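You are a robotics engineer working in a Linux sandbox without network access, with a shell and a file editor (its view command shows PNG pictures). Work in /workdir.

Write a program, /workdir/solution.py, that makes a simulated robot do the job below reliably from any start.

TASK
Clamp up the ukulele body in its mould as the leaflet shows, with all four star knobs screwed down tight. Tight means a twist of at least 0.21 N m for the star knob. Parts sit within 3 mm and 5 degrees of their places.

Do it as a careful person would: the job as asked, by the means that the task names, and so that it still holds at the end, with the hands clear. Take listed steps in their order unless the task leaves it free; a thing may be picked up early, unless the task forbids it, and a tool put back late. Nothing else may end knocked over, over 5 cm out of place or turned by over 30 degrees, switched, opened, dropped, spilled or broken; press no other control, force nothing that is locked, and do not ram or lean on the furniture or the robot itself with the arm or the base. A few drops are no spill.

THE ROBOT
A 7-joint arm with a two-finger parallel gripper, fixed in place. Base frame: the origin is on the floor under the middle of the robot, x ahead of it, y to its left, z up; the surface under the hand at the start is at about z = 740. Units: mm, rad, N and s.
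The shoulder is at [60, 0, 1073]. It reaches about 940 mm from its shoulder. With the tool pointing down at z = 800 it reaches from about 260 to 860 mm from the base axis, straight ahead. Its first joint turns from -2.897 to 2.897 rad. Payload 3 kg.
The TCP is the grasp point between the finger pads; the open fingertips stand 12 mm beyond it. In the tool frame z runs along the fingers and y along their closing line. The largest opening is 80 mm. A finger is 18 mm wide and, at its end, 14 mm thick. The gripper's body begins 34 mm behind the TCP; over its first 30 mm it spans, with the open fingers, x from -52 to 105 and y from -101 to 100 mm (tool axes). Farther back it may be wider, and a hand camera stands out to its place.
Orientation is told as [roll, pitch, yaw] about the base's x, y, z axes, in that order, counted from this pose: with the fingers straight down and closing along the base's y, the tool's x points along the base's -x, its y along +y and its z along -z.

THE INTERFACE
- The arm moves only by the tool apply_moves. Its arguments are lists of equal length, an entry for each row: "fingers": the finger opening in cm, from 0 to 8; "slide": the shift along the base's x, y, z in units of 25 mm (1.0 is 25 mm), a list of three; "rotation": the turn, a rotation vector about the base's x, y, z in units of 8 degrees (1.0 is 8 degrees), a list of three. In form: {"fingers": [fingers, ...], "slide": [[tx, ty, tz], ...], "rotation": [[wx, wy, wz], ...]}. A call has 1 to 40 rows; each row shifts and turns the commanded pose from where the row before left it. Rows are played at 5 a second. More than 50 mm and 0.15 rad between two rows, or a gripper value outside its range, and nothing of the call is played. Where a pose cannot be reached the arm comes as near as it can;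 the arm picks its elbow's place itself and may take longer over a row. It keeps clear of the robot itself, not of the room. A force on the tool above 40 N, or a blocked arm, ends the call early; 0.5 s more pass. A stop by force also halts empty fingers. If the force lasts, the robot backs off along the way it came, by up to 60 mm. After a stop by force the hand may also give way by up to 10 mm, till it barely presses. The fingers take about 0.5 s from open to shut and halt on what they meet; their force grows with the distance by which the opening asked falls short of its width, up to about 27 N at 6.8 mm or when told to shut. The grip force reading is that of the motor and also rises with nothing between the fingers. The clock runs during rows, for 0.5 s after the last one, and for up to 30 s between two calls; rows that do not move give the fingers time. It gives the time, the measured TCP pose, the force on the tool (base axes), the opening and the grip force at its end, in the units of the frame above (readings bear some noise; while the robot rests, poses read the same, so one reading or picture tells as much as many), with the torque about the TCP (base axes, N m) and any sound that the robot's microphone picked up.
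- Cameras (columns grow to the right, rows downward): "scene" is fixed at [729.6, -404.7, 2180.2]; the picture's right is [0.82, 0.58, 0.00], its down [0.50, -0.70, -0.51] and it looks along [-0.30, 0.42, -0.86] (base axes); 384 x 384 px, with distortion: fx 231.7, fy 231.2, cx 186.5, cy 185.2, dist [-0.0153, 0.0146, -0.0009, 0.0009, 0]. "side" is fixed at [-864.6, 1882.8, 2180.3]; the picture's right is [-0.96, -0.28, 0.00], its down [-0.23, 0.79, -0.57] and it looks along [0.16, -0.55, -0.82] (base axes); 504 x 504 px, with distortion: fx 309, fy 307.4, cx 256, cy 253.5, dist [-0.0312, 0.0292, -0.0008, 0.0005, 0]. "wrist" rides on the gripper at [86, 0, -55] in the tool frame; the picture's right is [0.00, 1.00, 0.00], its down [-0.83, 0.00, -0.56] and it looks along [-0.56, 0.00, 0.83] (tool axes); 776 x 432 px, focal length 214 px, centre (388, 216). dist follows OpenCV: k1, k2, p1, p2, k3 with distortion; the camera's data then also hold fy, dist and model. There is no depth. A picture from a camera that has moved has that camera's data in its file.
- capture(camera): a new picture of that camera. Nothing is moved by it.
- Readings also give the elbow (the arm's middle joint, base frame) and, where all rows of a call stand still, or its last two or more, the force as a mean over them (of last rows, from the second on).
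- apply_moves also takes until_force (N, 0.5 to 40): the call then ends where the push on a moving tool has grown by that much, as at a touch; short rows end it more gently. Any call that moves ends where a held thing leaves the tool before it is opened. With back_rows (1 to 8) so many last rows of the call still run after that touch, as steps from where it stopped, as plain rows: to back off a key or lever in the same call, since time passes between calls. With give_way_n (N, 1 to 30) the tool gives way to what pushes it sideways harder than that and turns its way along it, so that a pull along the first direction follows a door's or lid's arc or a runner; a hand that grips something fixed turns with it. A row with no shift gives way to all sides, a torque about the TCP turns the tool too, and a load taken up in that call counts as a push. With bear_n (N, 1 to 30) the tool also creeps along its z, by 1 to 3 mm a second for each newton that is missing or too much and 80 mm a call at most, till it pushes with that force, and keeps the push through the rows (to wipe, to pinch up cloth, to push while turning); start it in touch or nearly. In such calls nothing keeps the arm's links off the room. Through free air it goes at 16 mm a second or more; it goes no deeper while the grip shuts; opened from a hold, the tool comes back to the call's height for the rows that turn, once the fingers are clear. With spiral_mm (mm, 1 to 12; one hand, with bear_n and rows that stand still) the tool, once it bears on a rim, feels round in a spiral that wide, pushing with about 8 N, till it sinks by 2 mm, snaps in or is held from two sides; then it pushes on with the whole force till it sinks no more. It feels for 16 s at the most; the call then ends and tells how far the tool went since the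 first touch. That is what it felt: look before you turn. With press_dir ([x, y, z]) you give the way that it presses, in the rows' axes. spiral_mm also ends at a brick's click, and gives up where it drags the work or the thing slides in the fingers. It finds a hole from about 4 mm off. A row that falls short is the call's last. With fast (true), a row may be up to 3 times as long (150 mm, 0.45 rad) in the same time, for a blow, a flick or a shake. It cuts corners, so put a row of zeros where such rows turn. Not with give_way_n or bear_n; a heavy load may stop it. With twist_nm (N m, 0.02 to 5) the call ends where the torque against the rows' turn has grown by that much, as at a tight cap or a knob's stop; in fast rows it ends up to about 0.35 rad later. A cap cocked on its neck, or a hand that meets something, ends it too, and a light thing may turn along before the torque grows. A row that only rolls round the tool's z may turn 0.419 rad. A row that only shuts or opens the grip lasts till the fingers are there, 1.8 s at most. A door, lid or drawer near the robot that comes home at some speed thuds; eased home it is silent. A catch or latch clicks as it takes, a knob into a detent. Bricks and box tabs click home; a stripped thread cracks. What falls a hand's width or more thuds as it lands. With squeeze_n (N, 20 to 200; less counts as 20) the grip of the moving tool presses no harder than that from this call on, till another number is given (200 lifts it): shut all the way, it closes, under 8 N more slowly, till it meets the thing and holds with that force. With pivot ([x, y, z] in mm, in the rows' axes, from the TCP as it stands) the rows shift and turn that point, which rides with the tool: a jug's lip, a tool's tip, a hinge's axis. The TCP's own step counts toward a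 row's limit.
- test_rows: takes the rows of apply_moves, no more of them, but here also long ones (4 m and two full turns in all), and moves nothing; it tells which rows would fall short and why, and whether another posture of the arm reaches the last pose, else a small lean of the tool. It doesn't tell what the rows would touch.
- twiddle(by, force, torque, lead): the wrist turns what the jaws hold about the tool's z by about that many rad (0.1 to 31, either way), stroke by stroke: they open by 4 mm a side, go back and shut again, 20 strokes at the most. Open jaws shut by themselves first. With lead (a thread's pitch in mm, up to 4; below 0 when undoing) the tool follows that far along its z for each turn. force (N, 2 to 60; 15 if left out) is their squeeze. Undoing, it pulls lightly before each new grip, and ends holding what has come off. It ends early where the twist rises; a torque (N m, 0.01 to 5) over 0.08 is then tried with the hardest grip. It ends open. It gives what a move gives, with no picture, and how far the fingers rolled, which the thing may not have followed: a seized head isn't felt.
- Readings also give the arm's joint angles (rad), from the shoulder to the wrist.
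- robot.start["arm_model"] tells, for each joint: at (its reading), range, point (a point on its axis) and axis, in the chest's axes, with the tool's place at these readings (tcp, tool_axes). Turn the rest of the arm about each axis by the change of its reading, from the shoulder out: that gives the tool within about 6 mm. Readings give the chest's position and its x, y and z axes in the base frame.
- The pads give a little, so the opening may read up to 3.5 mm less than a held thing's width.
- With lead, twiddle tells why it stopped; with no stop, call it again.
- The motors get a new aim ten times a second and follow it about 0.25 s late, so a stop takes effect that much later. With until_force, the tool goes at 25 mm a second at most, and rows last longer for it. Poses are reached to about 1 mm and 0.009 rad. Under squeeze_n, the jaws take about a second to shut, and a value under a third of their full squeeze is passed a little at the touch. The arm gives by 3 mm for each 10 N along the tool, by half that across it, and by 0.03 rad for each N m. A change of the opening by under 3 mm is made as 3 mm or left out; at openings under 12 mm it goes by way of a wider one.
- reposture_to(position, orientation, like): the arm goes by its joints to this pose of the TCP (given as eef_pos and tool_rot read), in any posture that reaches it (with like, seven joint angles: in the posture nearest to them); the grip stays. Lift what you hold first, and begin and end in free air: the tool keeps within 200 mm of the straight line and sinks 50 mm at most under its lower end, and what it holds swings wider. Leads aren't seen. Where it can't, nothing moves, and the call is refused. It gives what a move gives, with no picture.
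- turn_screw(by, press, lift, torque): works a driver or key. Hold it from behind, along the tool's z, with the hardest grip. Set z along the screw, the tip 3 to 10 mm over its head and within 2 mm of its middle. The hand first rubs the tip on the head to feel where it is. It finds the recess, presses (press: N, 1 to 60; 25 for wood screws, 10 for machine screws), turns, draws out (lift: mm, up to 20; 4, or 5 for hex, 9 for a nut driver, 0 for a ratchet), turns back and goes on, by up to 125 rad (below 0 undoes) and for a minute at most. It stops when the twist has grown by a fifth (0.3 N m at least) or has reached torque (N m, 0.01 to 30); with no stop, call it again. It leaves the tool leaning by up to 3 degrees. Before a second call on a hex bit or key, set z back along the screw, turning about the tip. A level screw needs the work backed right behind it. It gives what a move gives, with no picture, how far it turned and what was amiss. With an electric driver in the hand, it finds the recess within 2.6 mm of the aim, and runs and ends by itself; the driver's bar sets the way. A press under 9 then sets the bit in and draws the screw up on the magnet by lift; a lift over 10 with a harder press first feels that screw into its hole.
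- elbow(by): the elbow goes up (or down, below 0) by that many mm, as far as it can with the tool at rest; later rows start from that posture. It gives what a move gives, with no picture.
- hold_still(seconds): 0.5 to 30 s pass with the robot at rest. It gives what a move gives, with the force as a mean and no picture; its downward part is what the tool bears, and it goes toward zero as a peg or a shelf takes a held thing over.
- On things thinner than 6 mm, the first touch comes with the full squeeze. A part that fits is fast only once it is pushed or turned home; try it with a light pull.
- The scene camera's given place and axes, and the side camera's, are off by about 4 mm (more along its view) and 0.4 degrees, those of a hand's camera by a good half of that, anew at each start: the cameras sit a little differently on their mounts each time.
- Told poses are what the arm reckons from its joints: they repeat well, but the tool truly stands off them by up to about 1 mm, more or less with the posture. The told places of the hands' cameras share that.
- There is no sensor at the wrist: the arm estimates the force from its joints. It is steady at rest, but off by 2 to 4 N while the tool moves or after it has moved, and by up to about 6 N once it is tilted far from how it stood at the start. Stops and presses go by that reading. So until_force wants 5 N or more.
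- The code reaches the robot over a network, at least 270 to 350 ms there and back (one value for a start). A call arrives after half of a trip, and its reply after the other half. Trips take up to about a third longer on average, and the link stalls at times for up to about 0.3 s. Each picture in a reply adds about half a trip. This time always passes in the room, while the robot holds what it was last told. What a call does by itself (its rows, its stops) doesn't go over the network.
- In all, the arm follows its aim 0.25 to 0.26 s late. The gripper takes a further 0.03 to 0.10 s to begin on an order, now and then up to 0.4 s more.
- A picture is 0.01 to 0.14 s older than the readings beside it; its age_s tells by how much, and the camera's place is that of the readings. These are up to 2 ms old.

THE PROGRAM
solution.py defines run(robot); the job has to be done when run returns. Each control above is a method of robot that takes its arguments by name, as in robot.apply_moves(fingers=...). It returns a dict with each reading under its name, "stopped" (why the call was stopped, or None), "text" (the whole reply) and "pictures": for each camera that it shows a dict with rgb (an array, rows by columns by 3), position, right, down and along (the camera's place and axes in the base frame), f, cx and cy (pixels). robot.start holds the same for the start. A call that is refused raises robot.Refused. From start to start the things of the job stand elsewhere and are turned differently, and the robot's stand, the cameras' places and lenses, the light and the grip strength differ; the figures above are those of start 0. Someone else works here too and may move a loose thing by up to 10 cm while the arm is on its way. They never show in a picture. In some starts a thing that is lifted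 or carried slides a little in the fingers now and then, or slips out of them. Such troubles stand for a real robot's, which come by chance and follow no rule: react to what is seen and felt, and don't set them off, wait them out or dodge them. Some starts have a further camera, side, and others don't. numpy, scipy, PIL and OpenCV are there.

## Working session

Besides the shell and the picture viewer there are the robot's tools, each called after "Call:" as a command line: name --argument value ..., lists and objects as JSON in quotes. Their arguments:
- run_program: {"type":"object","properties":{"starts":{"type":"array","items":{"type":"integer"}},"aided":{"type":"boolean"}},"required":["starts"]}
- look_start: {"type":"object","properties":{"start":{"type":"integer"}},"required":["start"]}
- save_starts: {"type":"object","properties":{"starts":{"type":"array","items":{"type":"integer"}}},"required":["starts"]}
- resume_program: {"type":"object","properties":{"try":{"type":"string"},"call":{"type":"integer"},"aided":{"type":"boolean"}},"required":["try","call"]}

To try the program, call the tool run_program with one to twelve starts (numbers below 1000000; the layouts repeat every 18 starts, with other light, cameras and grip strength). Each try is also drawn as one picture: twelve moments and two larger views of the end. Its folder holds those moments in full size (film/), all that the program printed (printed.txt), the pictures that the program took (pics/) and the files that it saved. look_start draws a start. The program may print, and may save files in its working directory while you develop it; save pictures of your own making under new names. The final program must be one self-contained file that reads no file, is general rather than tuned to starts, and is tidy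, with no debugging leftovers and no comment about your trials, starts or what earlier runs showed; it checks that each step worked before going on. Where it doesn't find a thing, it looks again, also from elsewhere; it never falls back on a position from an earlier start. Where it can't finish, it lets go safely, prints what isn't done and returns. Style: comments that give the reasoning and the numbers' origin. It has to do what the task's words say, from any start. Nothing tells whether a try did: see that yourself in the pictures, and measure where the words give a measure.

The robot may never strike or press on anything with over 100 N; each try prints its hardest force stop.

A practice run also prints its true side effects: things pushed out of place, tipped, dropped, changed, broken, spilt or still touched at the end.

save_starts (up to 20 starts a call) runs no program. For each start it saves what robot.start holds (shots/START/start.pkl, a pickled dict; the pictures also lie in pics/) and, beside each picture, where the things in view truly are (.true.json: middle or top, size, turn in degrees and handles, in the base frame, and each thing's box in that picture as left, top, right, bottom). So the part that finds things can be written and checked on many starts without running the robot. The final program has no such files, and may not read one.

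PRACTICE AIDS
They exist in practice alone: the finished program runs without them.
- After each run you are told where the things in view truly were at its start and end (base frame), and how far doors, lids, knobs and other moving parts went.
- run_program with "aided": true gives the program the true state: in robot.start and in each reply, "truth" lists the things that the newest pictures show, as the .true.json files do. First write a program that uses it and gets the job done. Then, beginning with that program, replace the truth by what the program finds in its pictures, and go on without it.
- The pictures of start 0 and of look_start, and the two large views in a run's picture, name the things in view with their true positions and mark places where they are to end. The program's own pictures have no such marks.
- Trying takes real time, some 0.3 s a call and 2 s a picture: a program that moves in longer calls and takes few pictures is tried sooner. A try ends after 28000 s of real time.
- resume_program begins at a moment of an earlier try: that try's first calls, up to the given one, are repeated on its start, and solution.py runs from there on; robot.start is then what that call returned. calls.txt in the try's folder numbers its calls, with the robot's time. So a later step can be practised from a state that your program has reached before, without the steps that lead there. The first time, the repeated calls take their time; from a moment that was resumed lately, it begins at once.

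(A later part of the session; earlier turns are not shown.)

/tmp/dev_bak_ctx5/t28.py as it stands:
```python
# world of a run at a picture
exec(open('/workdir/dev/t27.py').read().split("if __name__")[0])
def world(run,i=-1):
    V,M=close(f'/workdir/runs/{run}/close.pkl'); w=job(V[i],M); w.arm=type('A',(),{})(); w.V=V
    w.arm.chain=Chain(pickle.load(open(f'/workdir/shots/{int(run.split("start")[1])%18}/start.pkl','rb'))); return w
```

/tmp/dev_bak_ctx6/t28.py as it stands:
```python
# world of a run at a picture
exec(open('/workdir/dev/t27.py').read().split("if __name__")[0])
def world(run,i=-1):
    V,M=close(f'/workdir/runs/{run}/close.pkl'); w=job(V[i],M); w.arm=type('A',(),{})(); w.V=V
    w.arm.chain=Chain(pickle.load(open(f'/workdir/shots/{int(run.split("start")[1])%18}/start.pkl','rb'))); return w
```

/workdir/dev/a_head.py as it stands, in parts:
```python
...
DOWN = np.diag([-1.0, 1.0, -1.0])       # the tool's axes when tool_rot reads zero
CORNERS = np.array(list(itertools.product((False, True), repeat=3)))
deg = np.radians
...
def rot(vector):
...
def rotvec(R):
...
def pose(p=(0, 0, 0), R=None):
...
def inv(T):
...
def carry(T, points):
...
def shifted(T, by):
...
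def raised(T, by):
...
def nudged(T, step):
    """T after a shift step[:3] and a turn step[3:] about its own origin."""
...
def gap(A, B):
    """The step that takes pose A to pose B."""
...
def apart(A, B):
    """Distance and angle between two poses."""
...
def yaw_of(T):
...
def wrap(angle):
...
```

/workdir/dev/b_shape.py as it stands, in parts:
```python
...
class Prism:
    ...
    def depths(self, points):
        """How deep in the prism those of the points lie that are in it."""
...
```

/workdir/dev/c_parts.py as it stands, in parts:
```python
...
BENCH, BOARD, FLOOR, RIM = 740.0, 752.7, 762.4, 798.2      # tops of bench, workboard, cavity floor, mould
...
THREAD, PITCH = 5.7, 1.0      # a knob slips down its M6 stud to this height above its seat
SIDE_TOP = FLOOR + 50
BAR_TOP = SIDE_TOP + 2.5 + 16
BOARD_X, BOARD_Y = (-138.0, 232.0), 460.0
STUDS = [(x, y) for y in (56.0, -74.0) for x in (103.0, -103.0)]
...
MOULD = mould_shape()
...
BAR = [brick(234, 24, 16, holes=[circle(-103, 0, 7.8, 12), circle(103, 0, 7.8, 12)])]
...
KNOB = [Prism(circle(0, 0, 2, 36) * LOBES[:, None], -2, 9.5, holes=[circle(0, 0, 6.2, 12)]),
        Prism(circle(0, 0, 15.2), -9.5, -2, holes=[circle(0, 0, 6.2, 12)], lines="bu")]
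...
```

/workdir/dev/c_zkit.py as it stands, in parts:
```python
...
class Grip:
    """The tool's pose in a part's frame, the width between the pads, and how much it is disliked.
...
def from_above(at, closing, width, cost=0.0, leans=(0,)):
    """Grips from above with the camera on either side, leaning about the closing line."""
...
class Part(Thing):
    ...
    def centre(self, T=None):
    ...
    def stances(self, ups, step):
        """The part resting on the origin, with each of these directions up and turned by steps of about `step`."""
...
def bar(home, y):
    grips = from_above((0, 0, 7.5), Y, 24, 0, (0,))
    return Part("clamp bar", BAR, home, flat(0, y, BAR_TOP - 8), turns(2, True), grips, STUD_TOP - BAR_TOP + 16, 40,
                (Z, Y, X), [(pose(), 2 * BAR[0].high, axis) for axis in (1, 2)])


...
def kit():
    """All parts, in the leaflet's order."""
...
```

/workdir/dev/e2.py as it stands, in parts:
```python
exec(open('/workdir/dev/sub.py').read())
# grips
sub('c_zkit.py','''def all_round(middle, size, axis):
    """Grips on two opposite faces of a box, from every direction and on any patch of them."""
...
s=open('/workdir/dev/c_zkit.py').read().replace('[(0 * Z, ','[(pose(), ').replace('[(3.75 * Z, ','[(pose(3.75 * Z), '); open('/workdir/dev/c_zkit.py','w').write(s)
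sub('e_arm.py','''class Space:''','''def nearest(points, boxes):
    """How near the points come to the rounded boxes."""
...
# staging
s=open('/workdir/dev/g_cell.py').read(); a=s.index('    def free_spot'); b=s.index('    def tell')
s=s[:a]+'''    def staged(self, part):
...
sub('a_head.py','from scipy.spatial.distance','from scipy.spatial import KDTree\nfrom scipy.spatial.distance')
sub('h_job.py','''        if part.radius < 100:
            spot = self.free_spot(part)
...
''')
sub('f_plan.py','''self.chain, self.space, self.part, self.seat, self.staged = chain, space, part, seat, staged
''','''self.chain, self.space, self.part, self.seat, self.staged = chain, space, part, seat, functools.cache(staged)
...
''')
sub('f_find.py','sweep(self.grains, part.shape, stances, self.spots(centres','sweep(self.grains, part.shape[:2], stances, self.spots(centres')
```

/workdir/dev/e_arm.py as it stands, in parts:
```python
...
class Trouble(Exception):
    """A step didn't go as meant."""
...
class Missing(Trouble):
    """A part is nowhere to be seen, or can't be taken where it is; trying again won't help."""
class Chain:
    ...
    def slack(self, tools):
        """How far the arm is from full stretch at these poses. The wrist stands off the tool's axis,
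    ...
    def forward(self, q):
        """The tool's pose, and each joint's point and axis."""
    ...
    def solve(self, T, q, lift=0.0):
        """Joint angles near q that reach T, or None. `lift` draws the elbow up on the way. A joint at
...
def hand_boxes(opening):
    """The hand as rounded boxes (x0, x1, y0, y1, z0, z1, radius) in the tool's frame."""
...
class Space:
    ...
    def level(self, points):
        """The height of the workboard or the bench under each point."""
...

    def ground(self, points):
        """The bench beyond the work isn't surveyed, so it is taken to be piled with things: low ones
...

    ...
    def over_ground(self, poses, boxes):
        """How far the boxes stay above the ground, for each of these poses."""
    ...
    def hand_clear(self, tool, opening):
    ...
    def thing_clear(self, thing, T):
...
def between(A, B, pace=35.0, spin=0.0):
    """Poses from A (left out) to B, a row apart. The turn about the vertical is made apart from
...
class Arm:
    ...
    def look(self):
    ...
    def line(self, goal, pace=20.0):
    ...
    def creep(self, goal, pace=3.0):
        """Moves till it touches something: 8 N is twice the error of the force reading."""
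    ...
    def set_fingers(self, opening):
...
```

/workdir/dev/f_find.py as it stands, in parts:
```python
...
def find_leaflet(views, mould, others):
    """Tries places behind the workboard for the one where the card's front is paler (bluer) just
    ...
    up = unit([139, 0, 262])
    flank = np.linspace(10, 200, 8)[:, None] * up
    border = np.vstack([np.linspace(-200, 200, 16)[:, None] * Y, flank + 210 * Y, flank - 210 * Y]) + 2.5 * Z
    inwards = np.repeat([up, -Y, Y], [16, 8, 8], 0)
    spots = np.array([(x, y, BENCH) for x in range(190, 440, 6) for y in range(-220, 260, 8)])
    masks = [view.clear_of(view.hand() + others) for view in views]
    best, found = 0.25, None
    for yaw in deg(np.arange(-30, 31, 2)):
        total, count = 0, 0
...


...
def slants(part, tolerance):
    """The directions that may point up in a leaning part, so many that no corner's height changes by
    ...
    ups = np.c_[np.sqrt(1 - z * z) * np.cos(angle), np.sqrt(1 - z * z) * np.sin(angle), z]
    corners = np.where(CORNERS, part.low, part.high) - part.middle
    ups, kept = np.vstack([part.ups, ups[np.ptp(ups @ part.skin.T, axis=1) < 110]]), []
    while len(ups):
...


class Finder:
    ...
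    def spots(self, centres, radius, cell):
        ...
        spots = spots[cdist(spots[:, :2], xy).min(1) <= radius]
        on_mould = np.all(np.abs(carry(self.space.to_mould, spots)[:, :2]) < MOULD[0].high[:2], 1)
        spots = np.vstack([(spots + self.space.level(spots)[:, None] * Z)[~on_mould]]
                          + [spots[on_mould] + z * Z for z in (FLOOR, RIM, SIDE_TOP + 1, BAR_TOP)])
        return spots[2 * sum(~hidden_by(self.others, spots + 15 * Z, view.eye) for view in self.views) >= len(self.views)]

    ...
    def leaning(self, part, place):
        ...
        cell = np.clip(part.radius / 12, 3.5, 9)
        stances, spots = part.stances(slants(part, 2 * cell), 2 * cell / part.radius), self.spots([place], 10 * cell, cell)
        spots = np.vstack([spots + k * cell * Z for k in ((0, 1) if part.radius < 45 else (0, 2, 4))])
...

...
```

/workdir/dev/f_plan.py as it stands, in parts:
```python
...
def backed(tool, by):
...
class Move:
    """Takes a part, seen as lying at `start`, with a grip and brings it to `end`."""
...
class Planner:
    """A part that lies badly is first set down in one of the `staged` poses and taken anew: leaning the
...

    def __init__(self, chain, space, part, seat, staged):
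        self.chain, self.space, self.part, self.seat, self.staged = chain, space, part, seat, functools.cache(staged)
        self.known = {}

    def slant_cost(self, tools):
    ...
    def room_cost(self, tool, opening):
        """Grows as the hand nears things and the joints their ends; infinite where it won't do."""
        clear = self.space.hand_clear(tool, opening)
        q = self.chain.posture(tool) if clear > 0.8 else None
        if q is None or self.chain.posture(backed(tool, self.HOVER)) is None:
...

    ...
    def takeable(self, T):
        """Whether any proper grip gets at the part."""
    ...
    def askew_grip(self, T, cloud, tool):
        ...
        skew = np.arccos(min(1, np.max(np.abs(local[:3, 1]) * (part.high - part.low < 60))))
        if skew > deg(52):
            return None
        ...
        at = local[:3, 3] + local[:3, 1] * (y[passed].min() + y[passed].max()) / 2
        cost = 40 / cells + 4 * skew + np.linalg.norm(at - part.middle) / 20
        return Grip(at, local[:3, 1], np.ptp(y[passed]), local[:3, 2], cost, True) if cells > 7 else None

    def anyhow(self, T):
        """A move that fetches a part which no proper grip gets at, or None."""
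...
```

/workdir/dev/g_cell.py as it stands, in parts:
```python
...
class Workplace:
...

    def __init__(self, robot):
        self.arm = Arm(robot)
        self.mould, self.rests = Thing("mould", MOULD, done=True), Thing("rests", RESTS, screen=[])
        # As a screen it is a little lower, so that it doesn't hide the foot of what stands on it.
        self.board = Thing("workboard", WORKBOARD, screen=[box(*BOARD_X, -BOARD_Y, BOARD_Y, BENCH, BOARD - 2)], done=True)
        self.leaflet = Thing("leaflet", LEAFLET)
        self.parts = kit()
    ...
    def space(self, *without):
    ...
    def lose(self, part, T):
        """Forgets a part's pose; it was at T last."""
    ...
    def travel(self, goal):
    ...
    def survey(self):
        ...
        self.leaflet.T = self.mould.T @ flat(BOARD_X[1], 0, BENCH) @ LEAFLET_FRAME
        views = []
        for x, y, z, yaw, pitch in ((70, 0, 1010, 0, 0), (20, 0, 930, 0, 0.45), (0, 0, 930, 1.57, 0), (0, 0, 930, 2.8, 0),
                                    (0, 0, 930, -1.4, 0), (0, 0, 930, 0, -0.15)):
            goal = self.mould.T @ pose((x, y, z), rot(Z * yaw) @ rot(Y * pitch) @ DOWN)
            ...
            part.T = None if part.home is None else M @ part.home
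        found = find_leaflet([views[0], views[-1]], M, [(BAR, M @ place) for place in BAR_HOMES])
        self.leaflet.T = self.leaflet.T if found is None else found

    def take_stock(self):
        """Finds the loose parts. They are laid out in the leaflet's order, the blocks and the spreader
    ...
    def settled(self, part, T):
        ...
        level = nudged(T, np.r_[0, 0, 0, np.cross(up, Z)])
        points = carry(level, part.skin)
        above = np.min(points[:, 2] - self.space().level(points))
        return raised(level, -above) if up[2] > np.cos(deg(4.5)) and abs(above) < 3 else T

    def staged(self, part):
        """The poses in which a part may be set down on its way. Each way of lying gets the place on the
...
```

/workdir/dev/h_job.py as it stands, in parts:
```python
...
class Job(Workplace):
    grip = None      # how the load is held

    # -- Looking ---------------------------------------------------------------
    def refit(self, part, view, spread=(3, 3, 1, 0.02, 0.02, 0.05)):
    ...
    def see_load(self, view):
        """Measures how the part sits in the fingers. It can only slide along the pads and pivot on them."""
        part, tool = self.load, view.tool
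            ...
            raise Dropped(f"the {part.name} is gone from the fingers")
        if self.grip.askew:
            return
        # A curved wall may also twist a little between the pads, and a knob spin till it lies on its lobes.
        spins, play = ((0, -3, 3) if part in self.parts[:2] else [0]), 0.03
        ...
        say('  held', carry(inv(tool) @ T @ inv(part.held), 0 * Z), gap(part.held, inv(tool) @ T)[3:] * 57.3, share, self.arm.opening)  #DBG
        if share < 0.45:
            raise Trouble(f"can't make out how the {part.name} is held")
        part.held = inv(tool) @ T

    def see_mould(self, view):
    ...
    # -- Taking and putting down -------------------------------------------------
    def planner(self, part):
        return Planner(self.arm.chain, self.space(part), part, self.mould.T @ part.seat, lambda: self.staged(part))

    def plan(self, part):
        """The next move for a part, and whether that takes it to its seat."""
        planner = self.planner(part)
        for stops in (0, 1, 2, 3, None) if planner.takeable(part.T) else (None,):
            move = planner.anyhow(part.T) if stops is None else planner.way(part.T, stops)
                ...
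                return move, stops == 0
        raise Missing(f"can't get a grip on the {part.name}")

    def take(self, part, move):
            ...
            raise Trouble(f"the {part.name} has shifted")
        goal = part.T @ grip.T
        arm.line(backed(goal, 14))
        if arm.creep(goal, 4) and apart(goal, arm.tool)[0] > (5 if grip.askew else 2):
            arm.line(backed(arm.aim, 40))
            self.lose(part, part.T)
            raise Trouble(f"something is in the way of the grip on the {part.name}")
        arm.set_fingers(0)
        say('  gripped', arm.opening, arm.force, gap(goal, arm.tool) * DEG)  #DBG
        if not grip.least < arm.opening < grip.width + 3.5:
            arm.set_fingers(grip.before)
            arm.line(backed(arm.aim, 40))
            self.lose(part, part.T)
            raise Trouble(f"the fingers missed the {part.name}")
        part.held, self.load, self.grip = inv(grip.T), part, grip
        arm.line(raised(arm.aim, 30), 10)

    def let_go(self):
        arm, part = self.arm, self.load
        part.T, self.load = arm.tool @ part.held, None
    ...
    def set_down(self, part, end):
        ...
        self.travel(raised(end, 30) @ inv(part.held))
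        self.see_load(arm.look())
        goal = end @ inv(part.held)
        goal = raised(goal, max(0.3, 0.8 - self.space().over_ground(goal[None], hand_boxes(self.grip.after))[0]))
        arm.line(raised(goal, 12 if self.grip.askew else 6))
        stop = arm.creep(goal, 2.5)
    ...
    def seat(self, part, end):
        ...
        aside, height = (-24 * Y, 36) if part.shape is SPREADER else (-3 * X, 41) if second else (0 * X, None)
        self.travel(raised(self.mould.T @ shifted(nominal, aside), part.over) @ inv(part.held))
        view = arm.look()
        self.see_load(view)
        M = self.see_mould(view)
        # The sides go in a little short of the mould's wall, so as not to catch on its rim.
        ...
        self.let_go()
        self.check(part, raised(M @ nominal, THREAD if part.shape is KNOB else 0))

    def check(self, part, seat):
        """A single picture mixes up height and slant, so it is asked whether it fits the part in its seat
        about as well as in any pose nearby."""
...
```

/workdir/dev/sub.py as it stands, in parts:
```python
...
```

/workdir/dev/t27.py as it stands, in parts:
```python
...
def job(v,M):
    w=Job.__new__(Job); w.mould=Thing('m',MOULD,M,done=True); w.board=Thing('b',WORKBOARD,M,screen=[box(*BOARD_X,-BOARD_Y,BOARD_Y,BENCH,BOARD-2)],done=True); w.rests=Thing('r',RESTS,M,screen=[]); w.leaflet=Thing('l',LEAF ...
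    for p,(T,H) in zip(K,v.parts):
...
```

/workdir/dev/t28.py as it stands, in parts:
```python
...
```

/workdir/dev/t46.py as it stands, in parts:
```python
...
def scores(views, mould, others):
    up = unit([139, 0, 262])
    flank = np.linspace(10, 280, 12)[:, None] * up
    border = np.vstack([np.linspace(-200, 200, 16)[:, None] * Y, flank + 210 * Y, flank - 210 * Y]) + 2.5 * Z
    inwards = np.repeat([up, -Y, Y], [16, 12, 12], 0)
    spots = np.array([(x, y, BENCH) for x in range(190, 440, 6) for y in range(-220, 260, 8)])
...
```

```bash
cd /workdir; cp -r dev /tmp/dev_bak_ctx7; cat > dev/e3.py <<'E'
exec(open('/workdir/dev/sub.py').read())
# leaflet
sub('g_cell.py','''        views = []
        for x, y, z, yaw, pitch in ((70, 0, 1010, 0, 0), (20, 0, 930, 0, 0.45), (0, 0, 930, 1.57, 0), (0, 0, 930, 2.8, 0),
                                    (0, 0, 930, -1.4, 0), (0, 0, 930, 0, -0.15)):''','''        # The last two views show the leaflet's lower corners.
        views = []
        for x, y, z, yaw, pitch in ((70, 0, 1010, 0, 0), (20, 0, 930, 0, 0.45), (0, 0, 930, 1.57, 0), (0, 0, 930, 2.8, 0),
                                    (0, 0, 930, -1.4, 0), (0, 0, 930, 0, -0.15), (105, 150, 945, 0, 0), (105, -150, 945, 0, 0)):''')
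sub('g_cell.py','find_leaflet([views[0], views[-1]], M,','find_leaflet(views[-2:], M,')
sub('g_cell.py','''        self.leaflet.T = self.leaflet.T if found is None else found
''','''        self.leaflet.T = self.leaflet.T if found is None else found
        say('leaflet', found is not None, (inv(M) @ self.leaflet.T)[:2, 3], np.degrees(yaw_of(inv(M) @ self.leaflet.T)))  #DBG
''')
sub('f_find.py','''    best, found = 0.25, None
''','''    best, found = 0.45, None      # the drawings on the card score up to 0.43, its border 0.55 and more
''')
sub('f_find.py','''    flank = np.linspace(10, 200, 8)[:, None] * up''','''    flank = np.linspace(10, 280, 12)[:, None] * up''')
sub('f_find.py','[16, 8, 8], 0)','[16, 12, 12], 0)')
# askew grips
sub('f_plan.py','if skew > deg(52):','if skew > deg(35):')
sub('f_plan.py','''        cost = 40 / cells + 4 * skew + np.linalg.norm(at - part.middle) / 20
''','''        # The wider the whole part is along the closing line, the more it swings as the pads square it up.
        cost = 40 / cells + 4 * skew + (np.linalg.norm(at - part.middle) + np.ptp(y)) / 20
''')
# ledges
sub('c_parts.py','''BOARD_X, BOARD_Y =''','''LEDGES = np.array([FLOOR, RIM, SIDE_TOP + 2.5, BAR_TOP])      # where a thing may come to lie in or on the mould
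BOARD_X, BOARD_Y =''')
sub('e_arm.py','''    def ground(self, points):''','''    def on_mould(self, points):
        return np.all(np.abs(carry(self.to_mould, points)[..., :2]) < MOULD[0].high[:2], -1)

    def ground(self, points):''')
sub('f_find.py','''        on_mould = np.all(np.abs(carry(self.space.to_mould, spots)[:, :2]) < MOULD[0].high[:2], 1)
        spots = np.vstack([(spots + self.space.level(spots)[:, None] * Z)[~on_mould]]
                          + [spots[on_mould] + z * Z for z in (FLOOR, RIM, SIDE_TOP + 1, BAR_TOP)])
''','''        on_mould = self.space.on_mould(spots)
        spots = np.vstack([(spots + self.space.level(spots)[:, None] * Z)[~on_mould]] + [spots[on_mould] + z * Z for z in LEDGES])
''')
sub('g_cell.py','''        points = carry(level, part.skin)
        above = np.min(points[:, 2] - self.space().level(points))
''','''        points, space = carry(level, part.skin), self.space()
        above = np.min(points[:, 2] - space.level(points))
        if space.on_mould(part.centre(T)):
            above = min(points[:, 2].min() - LEDGES, key=abs)
''')
# take
sub('h_job.py','''        goal = part.T @ grip.T
        arm.line(backed(goal, 14))
        if arm.creep(goal, 4) and apart(goal, arm.tool)[0] > (5 if grip.askew else 2):
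            arm.line(backed(arm.aim, 40))
            self.lose(part, part.T)
            raise Trouble(f"something is in the way of the grip on the {part.name}")
        arm.set_fingers(0)
        say('  gripped', arm.opening, arm.force, gap(goal, arm.tool) * DEG)  #DBG
        if not grip.least < arm.opening < grip.width + 3.5:
            arm.set_fingers(grip.before)
            arm.line(backed(arm.aim, 40))
            self.lose(part, part.T)
            raise Trouble(f"the fingers missed the {part.name}")
        part.held, self.load, self.grip = inv(grip.T), part, grip
        arm.line(raised(arm.aim, 30), 10)
''','''        goal = part.T @ grip.T
        arm.line(backed(goal, 24))
        # A fingertip may touch the bench a little early; a part that isn't thin is still held well then.
        short = carry(inv(arm.tool), goal[:3, 3]) * [1, 0, 1] if arm.creep(goal, 4) else np.zeros(3)
        there = np.linalg.norm(short) < np.clip(min(part.high - part.low) / 2, 2, 5)
        if there:
            arm.set_fingers(0)
        say('  gripped', arm.opening, arm.force, gap(goal, arm.tool) * DEG)  #DBG
        if not (there and grip.least < arm.opening < grip.width + 3.5):
            arm.set_fingers(grip.before)
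            arm.line(backed(arm.aim, 40))
            self.balked.append(goal)
            self.lose(part, part.T)
            raise Trouble(f"the fingers didn't get hold of the {part.name}")
        part.held, self.load, self.grip, self.balked = pose(short) @ inv(grip.T), part, grip, []
        if arm.creep(raised(arm.aim, 30), 5):      # it is under something
            arm.creep(backed(arm.aim, 30), 5)
''')
sub('h_job.py','''    grip = None      # how the load is held

''','''    def __init__(self, robot):
        super().__init__(robot)
        self.grip = None      # how the load is held
        self.balked = []      # the hand's poses in which a grip has just failed

''')
sub('h_job.py','''    def planner(self, part):
        return Planner(self.arm.chain, self.space(part), part, self.mould.T @ part.seat, lambda: self.staged(part))

    def plan(self, part):
        """The next move for a part, and whether that takes it to its seat."""
        planner = self.planner(part)
''','''    def planner(self, part):
        return Planner(self.arm.chain, self.space(part), part, self.mould.T @ part.seat, lambda: self.staged(part), self.balked)

    def plan(self, part):
        """The next move for a part, and whether that takes it to its seat."""
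        planner = self.planner(part)
''')
sub('h_job.py','''        raise Missing(f"can't get a grip on the {part.name}")
''','''        trouble, self.balked = Trouble if self.balked else Missing, []      # for want of others, those get another try
        raise trouble(f"can't get a grip on the {part.name}")
''')
sub('f_plan.py','''    def __init__(self, chain, space, part, seat, staged):
        self.chain, self.space, self.part, self.seat, self.staged = chain, space, part, seat, functools.cache(staged)
        self.known = {}
''','''    def __init__(self, chain, space, part, seat, staged, balked):
        self.chain, self.space, self.part, self.seat, self.staged = chain, space, part, seat, functools.cache(staged)
        self.balked, self.known = balked, {}
''')
sub('f_plan.py','''        """Grows as the hand nears things and the joints their ends; infinite where it won't do."""
        clear = self.space.hand_clear(tool, opening)
''','''        """Grows as the hand nears things and the joints their ends; infinite where it won't do, or has failed twice."""
        if sum(np.all(np.less(apart(tool, T), (4, 0.12))) for T in self.balked) > 1:
            return np.inf
        clear = self.space.hand_clear(tool, opening)
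''')
# an unclear load is still put down
sub('h_job.py','''        """Measures how the part sits in the fingers. It can only slide along the pads and pivot on them."""''',
'''        """Measures how the part sits in the fingers, and tells whether the picture shows that.
        It can only slide along the pads and pivot on them."""''')
sub('h_job.py','''        if self.grip.askew:
            return
''','''        if self.grip.askew:
            return False
''')
sub('h_job.py','''        if share < 0.45:
            raise Trouble(f"can't make out how the {part.name} is held")
        part.held = inv(tool) @ T
''','''        if share > 0.45:
            part.held = inv(tool) @ T
        return share > 0.45
''')
sub('h_job.py','''        self.see_load(arm.look())
        goal = end @ inv(part.held)
''','''        sure = self.see_load(arm.look())
        goal = end @ inv(part.held)
''')
sub('h_job.py','arm.line(raised(goal, 12 if self.grip.askew else 6))','arm.line(raised(goal, 6 if sure else 18))')
sub('h_job.py','''            self.see_load(arm.look())
            heights''','''            if not self.see_load(arm.look()):
                break
            heights''')
sub('h_job.py','''        self.travel(raised(self.mould.T @ shifted(nominal, aside), part.over) @ inv(part.held))
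        view = arm.look()
        self.see_load(view)
''','''        hover = raised(self.mould.T @ shifted(nominal, aside), part.over) @ inv(part.held)
        if part.shape is BAR and carry(inv(self.mould.T), arm.aim[:3, 3])[0] > MOULD[0].high[0]:
            # Turned crosswise first, it can't fall into the slot beside the mould, where no finger would reach it.
            arm.travel(shifted(hover, self.mould.T[:3, :3] @ [160, -nominal[1, 3], 10]), self.space(), part)
        self.travel(hover)
        view = arm.look()
        if not self.see_load(view):
            raise Trouble(f"can't make out how the {part.name} is held")
''')
sub('h_job.py','''        self.check(part, raised(M @ nominal, THREAD if part.shape is KNOB else 0))
''','''        self.check(part, raised(M @ nominal, THREAD if part.shape is KNOB else 0))
        if part.shape is not KNOB:      # the seat itself tells best where it is
            part.T = end
''')
# leaning search
sub('f_find.py','''self.spots([place], 10 * cell, cell)''','''self.spots([place], max(10 * cell, 1.1 * part.radius), cell)''')
sub('f_find.py','''    corners = np.where(CORNERS, part.low, part.high) - part.middle
''','''    # A thin part is taken as thicker, so that its roll is tried in steps too.
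    corners = np.where(CORNERS, -1, 1) * np.maximum(part.high - part.middle, 1.8 * tolerance)
''')
E
python3 dev/e3.py; sed -i 's/w.parts=K; w.load=None/w.parts=K; w.load=None; w.balked=[]/' dev/t27.py; python3 dev/t48.py; cat > /tmp/a.py <<'E'
exec(open('/workdir/dev/lib.py').read())
for p in kit()[::1]:
    cell=np.clip(p.radius/12,3.5,9); s=slants(p,2*cell); print(p.name,len(s),len(p.stances(s,2*cell/p.radius)),end='; ')
E
python3 /tmp/a.py
```

```text
7 -5.0
plan clamp bar stops None cost 7.194765756003789 grip [-12.1    1.31  11.93] [-0.08  0.99 -0.14] tilt [8. 8.]
[[  0.08  -0.99   0.14 207.69]
 [ -1.    -0.08   0.01 -12.1 ]
 [ -0.    -0.14  -0.99 798.63]] True 15.312731742858887
8 -5.0
plan clamp bar stops None cost 5.297561182114851 grip [-0.1   0.82  5.94] [ 0.05  0.99 -0.14] tilt [8. 8.]
[[ -0.05  -0.99   0.14 208.18]
 [ -1.     0.05   0.02  -0.1 ]
 [ -0.02  -0.14  -0.99 792.64]] True 11.039113998413086
14 -0.036144995231479626
plan clamp bar stops 1 cost 6.4507787376807535 grip [15.  0. 11.] [0. 1. 0.] tilt [0. 0.]
[[ -0.   -1.    0.  209. ]
 [ -1.    0.    0.   15. ]
 [ -0.    0.   -1.  797.7]] False 1.9279210567474365
2 9.346673914948644
plan clamp bar stops 0 cost 2.0692837004971096 grip [0.  0.  7.5] [0. 1. 0.] tilt [0. 0.]
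[[  0.   -1.    0.  209. ]
 [ -1.    0.    0.   -0. ]
 [  0.    0.   -1.  794.2]] False 0.10431742668151855
11 13.252826232294506
plan clamp bar stops 0 cost 1.9708766524198431 grip [0.  0.  7.5] [0. 1. 0.] tilt [0. 0.]
[[ -0.   -1.    0.  209. ]
 [ -1.   -0.    0.    0. ]
 [ -0.    0.   -1.  794.2]] False 0.10963964462280273
bent side 50 2400; bent side 48 2304; neck block 43 1494; tail block 38 1314; waist spreader 46 2136; long brace 37 1704; short brace 49 2280; medium brace 47 2184; soundboard 62 3720; clamp bar 26 1176; clamp bar 26 1176; washer 11 220; washer 11 220; washer 11 220; washer 11 220; star knob 16 344; star knob 16 344; star knob 16 344; star knob 16 344; 
```

```bash
cd /workdir; cat > dev/e4.py <<'E'
exec(open('/workdir/dev/sub.py').read())
sub('g_cell.py','''        self.leaflet.T = self.leaflet.T if found is None else found
''','''        if found is not None:      # taken as 2 degrees steeper, to keep the hand a few millimetres off it
            self.leaflet.T = nudged(found, np.r_[0, 0, 0, -deg(2) * M[:3, 1]])
''')
sub('c_zkit.py','''    grips = from_above((0, 0, 7.5), Y, 24, 0, (0,))
''','''    # The second grip keeps the hand's body higher, where the leaflet stands close.
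    grips = from_above((0, 0, 7.5), Y, 24) + from_above((0, 0, 12), Y, 24, 0.7)
''')
s=open('/workdir/dev/f_plan.py').read().rstrip('\n')
s+='''

    def presses(self, T):
        """Grips that don't close: the hand leans outwards with the lower edges of its fingertips on the part's top."""
        part, body = self.part, self.part.shape[0]
        top = np.r_[part.centre(T)[:2], carry(T, part.skin)[:, 2].max()]
        bearing = np.arctan2(top[1], top[0] - self.chain.shoulder[0])
        for opening, aside, lean, back in itertools.product((56, 26, 0), deg(np.arange(-30, 31, 5)), (30, 36, 42), (0, 6)):
            R = rot(Z * (bearing + aside)) @ rot(Y * deg(-lean)) @ rot(Z * np.pi) @ DOWN
            tool = pose(top - back * rot(Z * (bearing + aside)) @ X - R @ [-9, 0, 12], R)
            under = carry(tool, [(-9, side * (opening / 2 + 7), 12) for side in (1, -1)]) - 4 * Z
            if np.sum(body.depths(carry(inv(T), under)) > 3.5) == 2:
                local = inv(T) @ tool
                yield Grip(local[:3, 3], local[:3, 1], opening, local[:3, 2])

    def dragging(self, T):
        """For a part too far out for any grip: a move that slides it to where one gets at it, or None."""
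        part, chain = self.part, self.chain
        steps = np.array(list(itertools.product(range(-100, 101, 10), range(-100, 101, 10), deg(np.arange(-50, 51, 10)))))
        ends = np.array([nudged(T, np.r_[x, y, 0, 0, 0, turn]) for x, y, turn in steps])
        grips = (part.twins[:, None] @ np.array([grip.T for grip in part.holds])).reshape(-1, 4, 4)
        _, rolled, down = (T @ grips)[:, 2, :3].T
        grips = grips[(np.abs(rolled) < 0.1) & (down < -0.69) & (self.space.over_ground(T @ grips, hand_boxes(40)) > 1)]
        reach = np.array([chain.slack(end @ grips).max(initial=-np.inf) for end in ends])
        gain = np.where(reach > 5, np.minimum(reach, 20), -np.inf) - 0.05 * np.linalg.norm(steps * [1, 1, part.radius], axis=1)
        options = []
        for grip in self.presses(T):
            if self.room_cost(T @ grip.T, grip.width) < np.inf:
                # It takes two fingertips well apart to turn it.
                score = gain + np.minimum(chain.slack(ends @ grip.T), 10) - 400 * np.abs(steps[:, 2]) / (grip.width + 14)
                options += [(score[k], k, grip) for k in np.flatnonzero((chain.slack(ends @ grip.T) > 3) & (score > -np.inf))]
        free = functools.cache(lambda k: all(self.space.thing_clear(part, raised(P, 6)) > 5 for P in between(ends[k], T, 10)[:-2]))
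        for score, k, grip in sorted(options, key=lambda option: -option[0]):
            if free(k) and all(self.room_cost(P @ grip.T, grip.width) < np.inf for P in between(T, ends[k], 30)):
                say('drag', score, steps[k], reach[k], grip.width, chain.slack(np.array([T, ends[k]]) @ grip.T), np.degrees(np.arccos(-(T @ grip.T)[2, 2])))  #DBG
                if self.takeable(ends[k]):
                    return Move(-score, grip, T, ends[k])


'''
open('/workdir/dev/f_plan.py','w').write(s)
E
python3 dev/e4.py; grep -n "spreader" runs/029_start13/log.txt | head -8 | cut -c1-200; cat > dev/t49.py <<'E'
exec(open('/workdir/dev/t28.py').read())
w=world('029_start13',int(sys.argv[1])); p=w.parts[4]; print(w.tell(p),[q.done for q in w.parts[:5]])
pl=w.planner(p); t=time.time(); print(pl.takeable(p.T),time.time()-t); print(pl.anyhow(p.T),time.time()-t)
print([(g.width,round(float(w.arm.chain.slack(p.T@g.T)),1),round(pl.room_cost(p.T@g.T,g.width),1)) for g in pl.presses(p.T)])
m=pl.dragging(p.T); print(time.time()-t)
if m: print(inv(w.mould.T)@m.end, inv(w.mould.T)@m.start@m.grip.T)
E
```

```text
4:[10 c30 64s] found waist spreader 0.92 at [ 266.8 -319.9  749.3] up [ 0.  1. -0.] x [0.27 0.96 0.  ]
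63:[36 c139 258s] plan waist spreader stops None cost 11.3 grip [22.31 18.2  -6.05] [-0.71  0.22  0.67] tilt [44.94 44.94]
64:[37 c143 263s]   refit waist spreader [-0.33  0.39 -2.34  0.55 -2.61  0.57] 0.78
66:[37 c148 265s] TROUBLE the fingers missed the waist spreader 56.8 [ 237.16 -304.12  792.2 ] 0] | joints allow a turn about the tool's z of: [0.873, -5.76] | chest position: [0.1, -0.2, 1073.1] | ch
67:[37 c148 265s] hunt waist spreader 0 [ 266.52 -319.49  752.7 ]
73:[40 c159 279s] found waist spreader 0.9 at [ 275.8 -323.   749.3] up [ 0.  1. -0.] x [0.52 0.86 0.  ]
74:[40 c159 281s] plan waist spreader stops None cost 14.93 grip [-24.85  20.47  -5.78] [-0.7   0.17  0.7 ] tilt [51.88 51.88]
75:[41 c162 286s]   refit waist spreader [-0.3   0.08 -1.19 -0.02 -1.77  0.47] 0.89
```

```bash
cd /workdir; timeout 550 python3 dev/t49.py 35 2>&1 | cut -c1-900 | head -50
```

```text
at [ 266.8 -319.9  749.3] up [ 0.  1. -0.] x [0.27 0.96 0.  ] [True, True, True, False, False]
False 0.7571141719818115
None 2.384463310241699
[(56, -8.6, inf), (56, 1.0, np.float64(1.7)), (56, 7.5, np.float64(1.3)), (56, -8.4, inf), (56, 1.2, np.float64(1.7)), (56, 7.7, np.float64(1.3)), (56, -8.6, inf), (56, -2.8, inf), (56, 1.0, np.float64(1.9)), (56, 6.8, np.float64(1.5)), (56, 7.5, np.float64(1.5)), (56, 13.3, np.float64(1.4)), (56, -9.3, inf), (56, 0.3, inf), (56, 7.0, inf), (56, -10.6, inf), (56, -0.9, inf), (56, 6.0, inf), (26, -12.3, inf), (26, -2.7, inf), (26, 4.5, np.float64(1.5)), (26, -10.6, inf), (26, -0.9, inf), (26, 6.0, np.float64(1.4)), (26, -9.3, inf), (26, 0.3, np.float64(1.9)), (26, 7.0, np.float64(1.3)), (26, -8.6, inf), (26, 1.0, np.float64(1.7)), (26, 7.5, np.float64(1.3)), (26, -8.4, inf), (26, -2.5, inf), (26, 1.2, np.float64(1.7)), (26, 7.0, np.float64(1.3)), (26, 7.7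, np.float64(1.3)), (26, 13.4, np.float64(1.2)), (26, -8.6, inf), (26, -2.8, inf), (26, 1.0, np.float64(1.9)), (26, 6.8, np.float64(1.5)
21.514355897903442
```

```bash
cd /workdir; cat > dev/t50.py <<'E'
exec(open('/workdir/dev/t28.py').read())
w=world('029_start13',35); p=part=w.parts[4]; w.parts[3].T=w.mould.T@w.parts[3].seat; w.parts[3].done=True
print([(q.name,w.tell(q)) for q in w.parts[2:4]], (inv(w.mould.T)@w.leaflet.T)[:2,3])
self=pl=w.planner(p); T=p.T; chain=pl.chain
grips = (part.twins[:, None] @ np.array([grip.T for grip in part.holds])).reshape(-1, 4, 4)
_, rolled, down = (T @ grips)[:, 2, :3].T
grips = grips[(np.abs(rolled) < 0.1) & (down < -0.69) & (self.space.over_ground(T @ grips, hand_boxes(40)) > 1)]
print(len(grips), np.unique(np.degrees(np.arccos(-(T@grips)[:,2,2])).round()))
P=[g for g in pl.presses(T) if pl.room_cost(T@g.T,g.width)<np.inf]
for turn in (-50,-30,30,50):
  print('turn',turn,'x:',list(range(-10,41,10)))
  for y in range(0,121,20):
    row=''
    for x in range(-10,41,10):
        e=nudged(T,np.r_[x,y,0,0,0,deg(turn)])
        ok=sum(pl.room_cost(e@g.T,g.width)<np.inf for g in P[::3])
        row+=f'{chain.slack(e@grips).max():4.0f} {max(chain.slack(e@g.T) for g in P):3.0f} {pl.space.thing_clear(p,raised(e,6)):3.0f} {ok:2d}|'
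    print(f'{y:4d}',row)
E
python3 dev/t50.py
```

```text
[('neck block', 'at [   0.3 -100.6  787.3] up [-0.    0.01  1.  ] x [-1. -0. -0.]'), ('tail block', 'at [  0.  104.1 786.9] up [-0.  0.  1.] x [ 1. -0. -0.]')] [304.1    7.64]
200 [ 0. 18. 36. 45.]
turn -50 x: [-10, 0, 10, 20, 30, 40]
   0   -6  -2  -7  0| -15 -12  -7  0| -24 -21  -7  0| -32 -30   6  0| -41 -40   6  0| -50 -49   6  0|
  20    2   3  -7  1|  -7  -7  -7  0| -16 -16  -7  0| -25 -26   6  0| -34 -35   6  0| -43 -45   6  0|
  40    9   7  -7  3|   0  -3  -7  0|  -9 -12  -7  0| -18 -22   6  0| -27 -31   6  0| -36 -41   6  0|
  60   16  11  -7  0|   7   1  -7  0|  -2  -9  -7  0| -11 -18   6  0| -20 -28   6  0| -29 -37   6  0|
  80   23  14  -7  0|  14   4  -7  0|   5  -5  -7  0|  -5 -15   6  0| -14 -25   6  0| -23 -34   6  0|
 100   29  17  -7  0|  20   7  -7  0|  11  -3  -7  0|   1 -12   0  0|  -8 -22   0  0| -17 -32   0  0|
 120   34  19  -7  0|  25   9  -7  0|  16  -1  -7  0|   7 -10   0  0|  -3 -20   0  0| -12 -30   0  0|
turn -30 x: [-10, 0, 10, 20, 30, 40]
   0  -39  17  -7  8| -48   7  -7  3| -56  -2   2  0| -65 -11   6  0| -74 -20   6  0| -83 -30   6  0|
  20  -30  22  -7 12| -39  13  -7  8| -48   4   2  1| -56  -6   6  0| -65 -15   6  0| -74 -24   6  0|
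  40  -22  27  -7 14| -31  18  -7  8| -39   9   2  3| -48  -1   6  0| -57 -10   6  0| -66 -19   6  0|
  60  -14  32  -7 12| -23  23  -7 11| -32  13   2  7| -40   4   6  1| -49  -5   6  0| -58 -15   6  0|
  80   -6  36  -7  7| -15  27  -7  4| -24  18   2  0| -33   8   0  0| -42  -1   0  0| -51 -11   0  0|
 100    1  40  -7  2|  -8  31  -7  0| -17  21   0  0| -26  12   0  0| -35   2   0  0| -45  -7   0  0|
 120    8  43  -7  0|  -1  34  -7  0| -11  24   0  0| -20  15   0  0| -29   5   0  0| -38  -4   0  0|
turn 30 x: [-10, 0, 10, 20, 30, 40]
   0   -2  22   1  0| -12  13   6  0| -21   4   6  0| -31  -5   6  0| -40 -14   6  0| -50 -23   6  0|
  20    1  28   1  0|  -9  19   6  0| -18  10   6  0| -28   1   6  0| -37  -8   6  0| -47 -17   6  0|
  40    4  34   1  0|  -6  25   6  0| -16  16   6  0| -25   7   6  0| -35  -2   6  0| -45 -11   6  0|
  60    6  40   1  1|  -4  31   6  1| -13  22   6  1| -23  12   6  1| -33   3   6  0| -43  -6   6  0|
  80    7  45   1  1|  -2  36   6  1| -12  27   6  1| -22  18   6  1| -31   8   6  1| -41  -1   4  0|
 100    9  50   1  0|  -1  41   6  0| -11  31   6  0| -21  22   6  0| -30  13   6  0| -40   4   0  0|
 120    9  54   1  0|  -1  45   6  0| -10  36   6  0| -20  26   6  0| -30  17   4  0| -40   8   0  0|
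turn 50 x: [-10, 0, 10, 20, 30, 40]
   0   38  13  -7  0|  29   4  -7  0|  20  -5   6  0|  10 -14   6  0|   1 -23   6  0|  -8 -32   6  0|
  20   43  20  -7  1|  34  11  -7  0|  24   2   6  0|  15  -7   6  0|   5 -16   6  0|  -4 -25   6  0|
  40   47  27  -7  3|  37  18  -7  1|  28   9   6  0|  19  -0   6  0|   9  -9   6  0|  -0 -18   6  0|
  60   50  34  -7  6|  41  24  -7  3|  31  15   6  0|  22   6   6  0|  12  -3   6  0|   3 -12   6  0|
  80   53  39  -7  7|  44  30  -7  5|  34  21   6  0|  25  12   6  0|  15   3   6  0|   5  -7   6  0|
 100   56  45  -7  7|  46  36  -7  5|  36  26   6  4|  27  17   6  0|  17   8   6  0|   8  -1   3  0|
 120   57  50  -7  7|  48  41  -7  6|  38  31   6  5|  29  22   6  0|  19  13   2  0|   9   3   0  0|
```

```bash
cd /workdir; cat > dev/t51.py <<'E'
exec(open('/workdir/dev/t28.py').read())
w=world('029_start13',35); p=part=w.parts[4]; chain=w.arm.chain; T=p.T
print(chain.range.T)
top = np.r_[part.centre(T)[:2], carry(T, part.skin)[:, 2].max()]
for dy in (0,60):
 t=top+[0,dy,0]; bearing = np.arctan2(t[1], t[0] - chain.shoulder[0])
 for lean in (36,42):
  for aside in (-20,-10,0,5,10,20,30,40,50):
    R = rot(Z * (bearing + deg(aside))) @ rot(Y * deg(-lean)) @ rot(Z * np.pi) @ DOWN
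    tool=pose(t - R @ [-9, 0, 12], R)
    q = np.array([bearing, 0.4, 0, 1.8, 0, 0.94, 0]); q[6] = rotvec(chain.forward(q)[0][:3, :3].T @ R)[2]
    q=chain.solve(tool,q,lift=.5)
    if q is not None: q[6] = chain.range[6].mean() + wrap(q[6] - chain.range[6].mean())
    print(dy,lean,aside,round(float(chain.slack(tool)),1),q)
E
python3 dev/t51.py
```

```text
[[-2.86 -1.73 -2.86  0.1  -2.86 -0.58 -3.65]
 [ 2.86  1.73  2.86  3.04  2.86  3.12  2.08]]
0 36 -20 -2.7 None
0 36 -10 0.3 [-0.33  1.53 -0.05  0.54 -0.17  0.46 -2.81]
0 36 0 1.2 [-0.35  1.51  0.02  0.59 -0.03  0.42 -3.13]
0 36 5 1.0 [-0.35  1.51  0.01  0.58  0.1   0.43 -3.32]
0 36 10 0.3 [-0.37  1.53  0.05  0.54  0.17  0.46 -3.48]
0 36 20 -2.7 None
0 36 30 -8.1 None
0 36 40 -16.4 None
0 36 50 -27.8 None
0 42 -20 4.5 [-0.27  1.47 -0.18  0.67 -0.38  0.35 -2.36]
0 42 -10 7.0 [-0.3   1.45 -0.11  0.74 -0.22  0.24 -2.7 ]
0 42 0 7.7 [-0.36  1.45  0.03  0.76 -0.07  0.2  -3.1 ]
0 42 5 7.5 [-0.36  1.45  0.04  0.75  0.15  0.21 -3.39]
0 42 10 7.0 [-0.39  1.45  0.11  0.74  0.22  0.24 -3.58]
0 42 20 4.5 [-0.42  1.47  0.18  0.67  0.38  0.35 -3.93]
0 42 30 -0.8 None
0 42 40 -9.6 None
0 42 50 -22.1 None
60 36 -20 15.2 [-0.2   1.35 -0.15  0.87 -0.3   0.37 -2.45]
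60 36 -10 18.2 [-0.24  1.33 -0.08  0.92 -0.18  0.28 -2.76]
60 36 0 19.1 [-0.3   1.33  0.02  0.93 -0.05  0.26 -3.11]
60 36 5 18.9 [-0.3   1.33  0.03  0.93  0.11  0.26 -3.34]
60 36 10 18.2 [-0.32  1.33  0.08  0.92  0.18  0.28 -3.52]
60 36 20 15.2 [-0.36  1.35  0.15  0.87  0.3   0.37 -3.83]
60 36 30 9.8 [-0.37  1.38  0.14  0.78  0.44  0.5   2.18]
60 36 40 1.5 [-0.37  1.48  0.12  0.57  0.5   0.7   2.01]
60 36 50 -9.8 None
60 42 -20 22.2 [-0.14  1.34 -0.27  0.95 -0.36  0.22 -2.3 ]
60 42 -10 24.7 [-0.2   1.33 -0.16  0.99 -0.21  0.12 -2.67]
60 42 0 25.4 [-0.3   1.32  0.02  1.   -0.09  0.09 -3.08]
60 42 5 25.2 [-0.31  1.32  0.07  1.    0.15  0.09 -3.41]
60 42 10 24.7 [-0.36  1.33  0.16  0.99  0.21  0.12 -3.61]
60 42 20 22.2 [-0.42  1.34  0.27  0.95  0.36  0.22  2.3 ]
60 42 30 17.0 [-0.41  1.35  0.24  0.87  0.56  0.38  2.  ]
60 42 40 8.3 [-0.41  1.4   0.19  0.73  0.65  0.58  1.83]
60 42 50 -4.2 None
```

```bash
cd /workdir; cat > dev/t50.py <<'E'
exec(open('/workdir/dev/t28.py').read())
w=world('029_start13',35); p=part=w.parts[4]; w.parts[3].T=w.mould.T@w.parts[3].seat; w.parts[3].done=True
self=pl=w.planner(p); T=p.T; chain=pl.chain
grips = (part.twins[:, None] @ np.array([grip.T for grip in part.holds])).reshape(-1, 4, 4)
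_, rolled, down = (T @ grips)[:, 2, :3].T
grips = grips[(np.abs(rolled) < 0.1) & (down < -0.55)]
P=[g for g in pl.presses(T) if pl.room_cost(T@g.T,g.width)<np.inf]
def best(e):
    tools=e@grips; s=chain.slack(tools); s=np.where(pl.space.over_ground(tools,hand_boxes(32))>.8,s,-99)
    for k in np.argsort(-s)[:20]:
        if s[k]<0: return s[k]
        if pl.room_cost(tools[k],32)<np.inf: return s[k]
    return -50
for turn in (-50,-40,-30,-20,20,30):
  print('turn',turn,'x:',list(range(-10,31,10)))
  for y in range(20,121,20):
    row=''
    for x in range(-10,31,10):
        e=nudged(T,np.r_[x,y,0,0,0,deg(turn)])
        ok=[(chain.slack(e@g.T),g.width) for g in P if g.width>20 and chain.slack(e@g.T)>0 and pl.room_cost(e@g.T,g.width)<np.inf] if pl.space.thing_clear(p,raised(e,6))>1 else []
        row+=f'{best(e):4.0f} {max([o[0] for o in ok if o[1]>30],default=-9):3.0f} {max([o[0] for o in ok],default=-9):3.0f} {pl.space.thing_clear(p,raised(e,6)):3.0f}|'
    print(f'{y:4d}',row)
E
python3 dev/t50.py
```

```text
turn -50 x: [-10, 0, 10, 20, 30]
  20    2  -9  -9  -7|  -7  -9  -9  -7|  -0  -9  -9  -7|  -9  -9  -9   6|  -3  -9  -9   6|
  40    9  -9  -9  -7|  -7  -9  -9  -7|   7  -9  -9  -7|  -2  -9  -9   6|   5  -9  -9   6|
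  60   16  -9  -9  -7|   7  -9  -9  -7|  15  -9  -9  -7|   6  -9  -9   6|  13  -9  -9   6|
  80   23  -9  -9  -7|  14  -9  -9  -7|  21  -9  -9  -7|  12  -9  -9   6|  20  -9  -9   6|
 100   29  -9  -9  -7|  20  -9  -9  -7|  28  -9  -9  -7|  18  -9  -9   0|  26  -9  -9   0|
 120  -50  -9  -9  -7|  -0  -9  -9  -7|  33  -9  -9  -7|  24  -9  -9   0|  32  -9  -9   0|
turn -40 x: [-10, 0, 10, 20, 30]
  20  -12  -9  -9  -7| -21  -9  -9  -7| -18  -9  -9  -7| -27  -9  -9   6| -24  -9  -9   6|
  40   -4  -9  -9  -7| -13  -9  -9  -7| -10  -9  -9  -7| -19  -9  -9   6| -16  -9  -9   6|
  60    3  -9  -9  -7|  -6  -9  -9  -7|  -2  -9  -9  -7| -11  -9  -9   6|  -7  -9  -9   6|
  80   10  -9  -9  -7|   1  -9  -9  -7|   5  -9  -9  -7|  -4  -9  -9   1|  -6  -9  -9   3|
 100   17  -9  -9  -7|   8  -9  -9  -7|  12  -9  -9  -7|   3  -9  -9   0|   7  -9  -9   0|
 120   23  -9  -9  -7|  14  -9  -9  -7|  19  -9  -9  -7|  10  -9  -9   0|  14  -9  -9   0|
turn -30 x: [-10, 0, 10, 20, 30]
  20  -30  -9  -9  -7| -39  -9  -9  -7| -40   4   4   2| -49  -9  -9   6| -50  -9  -9   6|
  40  -22  -9  -9  -7| -31  -9  -9  -7| -31   9   9   2| -40  -9  -9   6| -41  -9  -9   6|
  60  -14  -9  -9  -7| -23  -9  -9  -7| -23  13  13   2| -32   4   4   6| -32  -9  -9   6|
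  80   -6  -9  -9  -7| -15  -9  -9  -7| -15  -9  -9   2| -24  -9  -9   0| -24  -9  -9   0|
 100   -3  -9  -9  -7|  -8  -9  -9  -7|  -8  -9  -9   0| -17  -9  -9   0| -16  -9  -9   0|
 120   -8  -9  -9  -7|  -1  -9  -9  -7|  -1  -9  -9   0| -10  -9  -9   0|  -9  -9  -9   0|
turn -20 x: [-10, 0, 10, 20, 30]
  20  -51  -9  -9  -7| -60  -9  -9  -7| -65   8   8   6| -70  -9  -9   6| -79  -9  -9   6|
  40  -42  -9  -9  -7| -51  -9  -9  -7| -56   7  12   6| -61  -9  -9   6| -70  -9  -9   6|
  60  -34  -9  -9  -7| -43  -9  -9  -7| -48  12  17   6| -52   2   2   6| -61  -9  -9   6|
  80  -26  -9  -9  -7| -35  -9  -9  -7| -39  16  21   4| -44  -9  -9   0| -53  -9  -9   0|
 100  -19  -9  -9  -7| -28  -9  -9  -7| -31  -9  -9   2| -35  -9  -9   0| -44  -9  -9   0|
 120  -11  -9  -9  -7| -21  -9  -9  -7| -24  -9  -9   2| -28  -9  -9   0| -37  -9  -9   0|
turn 20 x: [-10, 0, 10, 20, 30]
  20  -99  -9  23   6| -36  -9  14   6| -46  -9   5   6| -56  -9  -9   6| -66  -9  -9   6|
  40  -99  -9  29   6| -34  -9  20   6| -44  -9  11   6| -54  -9   2   6| -63  -9  -9   6|
  60  -99  -9  35   6| -32  -9  25   6| -42  -9  16   6| -52  -9   7   6| -61  -9  -9   6|
  80  -99  -9  40   6| -30  -9  30   6| -40  -9  21   6| -50  -9  12   6| -60  -9   3   6|
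 100  -99  -9  38   6| -29  -9  29   6| -39  19  19   6| -49  10  10   6| -59   0   1   6|
 120  -99  -9  -9   6| -28  -9  -9   6| -38  -9  -9   6| -48  -9  -9   6| -58   4   4   4|
turn 30 x: [-10, 0, 10, 20, 30]
  20  -34  -9  -9   1| -28  -9  -9   6| -18  -9  -9   6| -26  -9  -9   6| -36  -9  -9   6|
  40  -30  -9  -9   1| -24  -9  -9   6| -16  -9  -9   6| -24  -9  -9   6| -34  -9  -9   6|
  60  -25  -9  34   1| -21  -9  25   6| -13  -9  16   6| -23  -9   7   6| -32  -9  -9   6|
  80  -22  -9  40   1| -18  -9  30   6| -12  -9  21   6| -21  -9  12   6| -31  -9   3   6|
 100  -18  -9  -9   1| -16  -9  -9   6| -11  -9  -9   6| -21  -9  -9   6| -30  -9  -9   6|
 120  -16  -9  -9   1| -14  -9  -9   6| -10  -9  -9   6| -20  -9  -9   6| -30  -9  -9   4|
```

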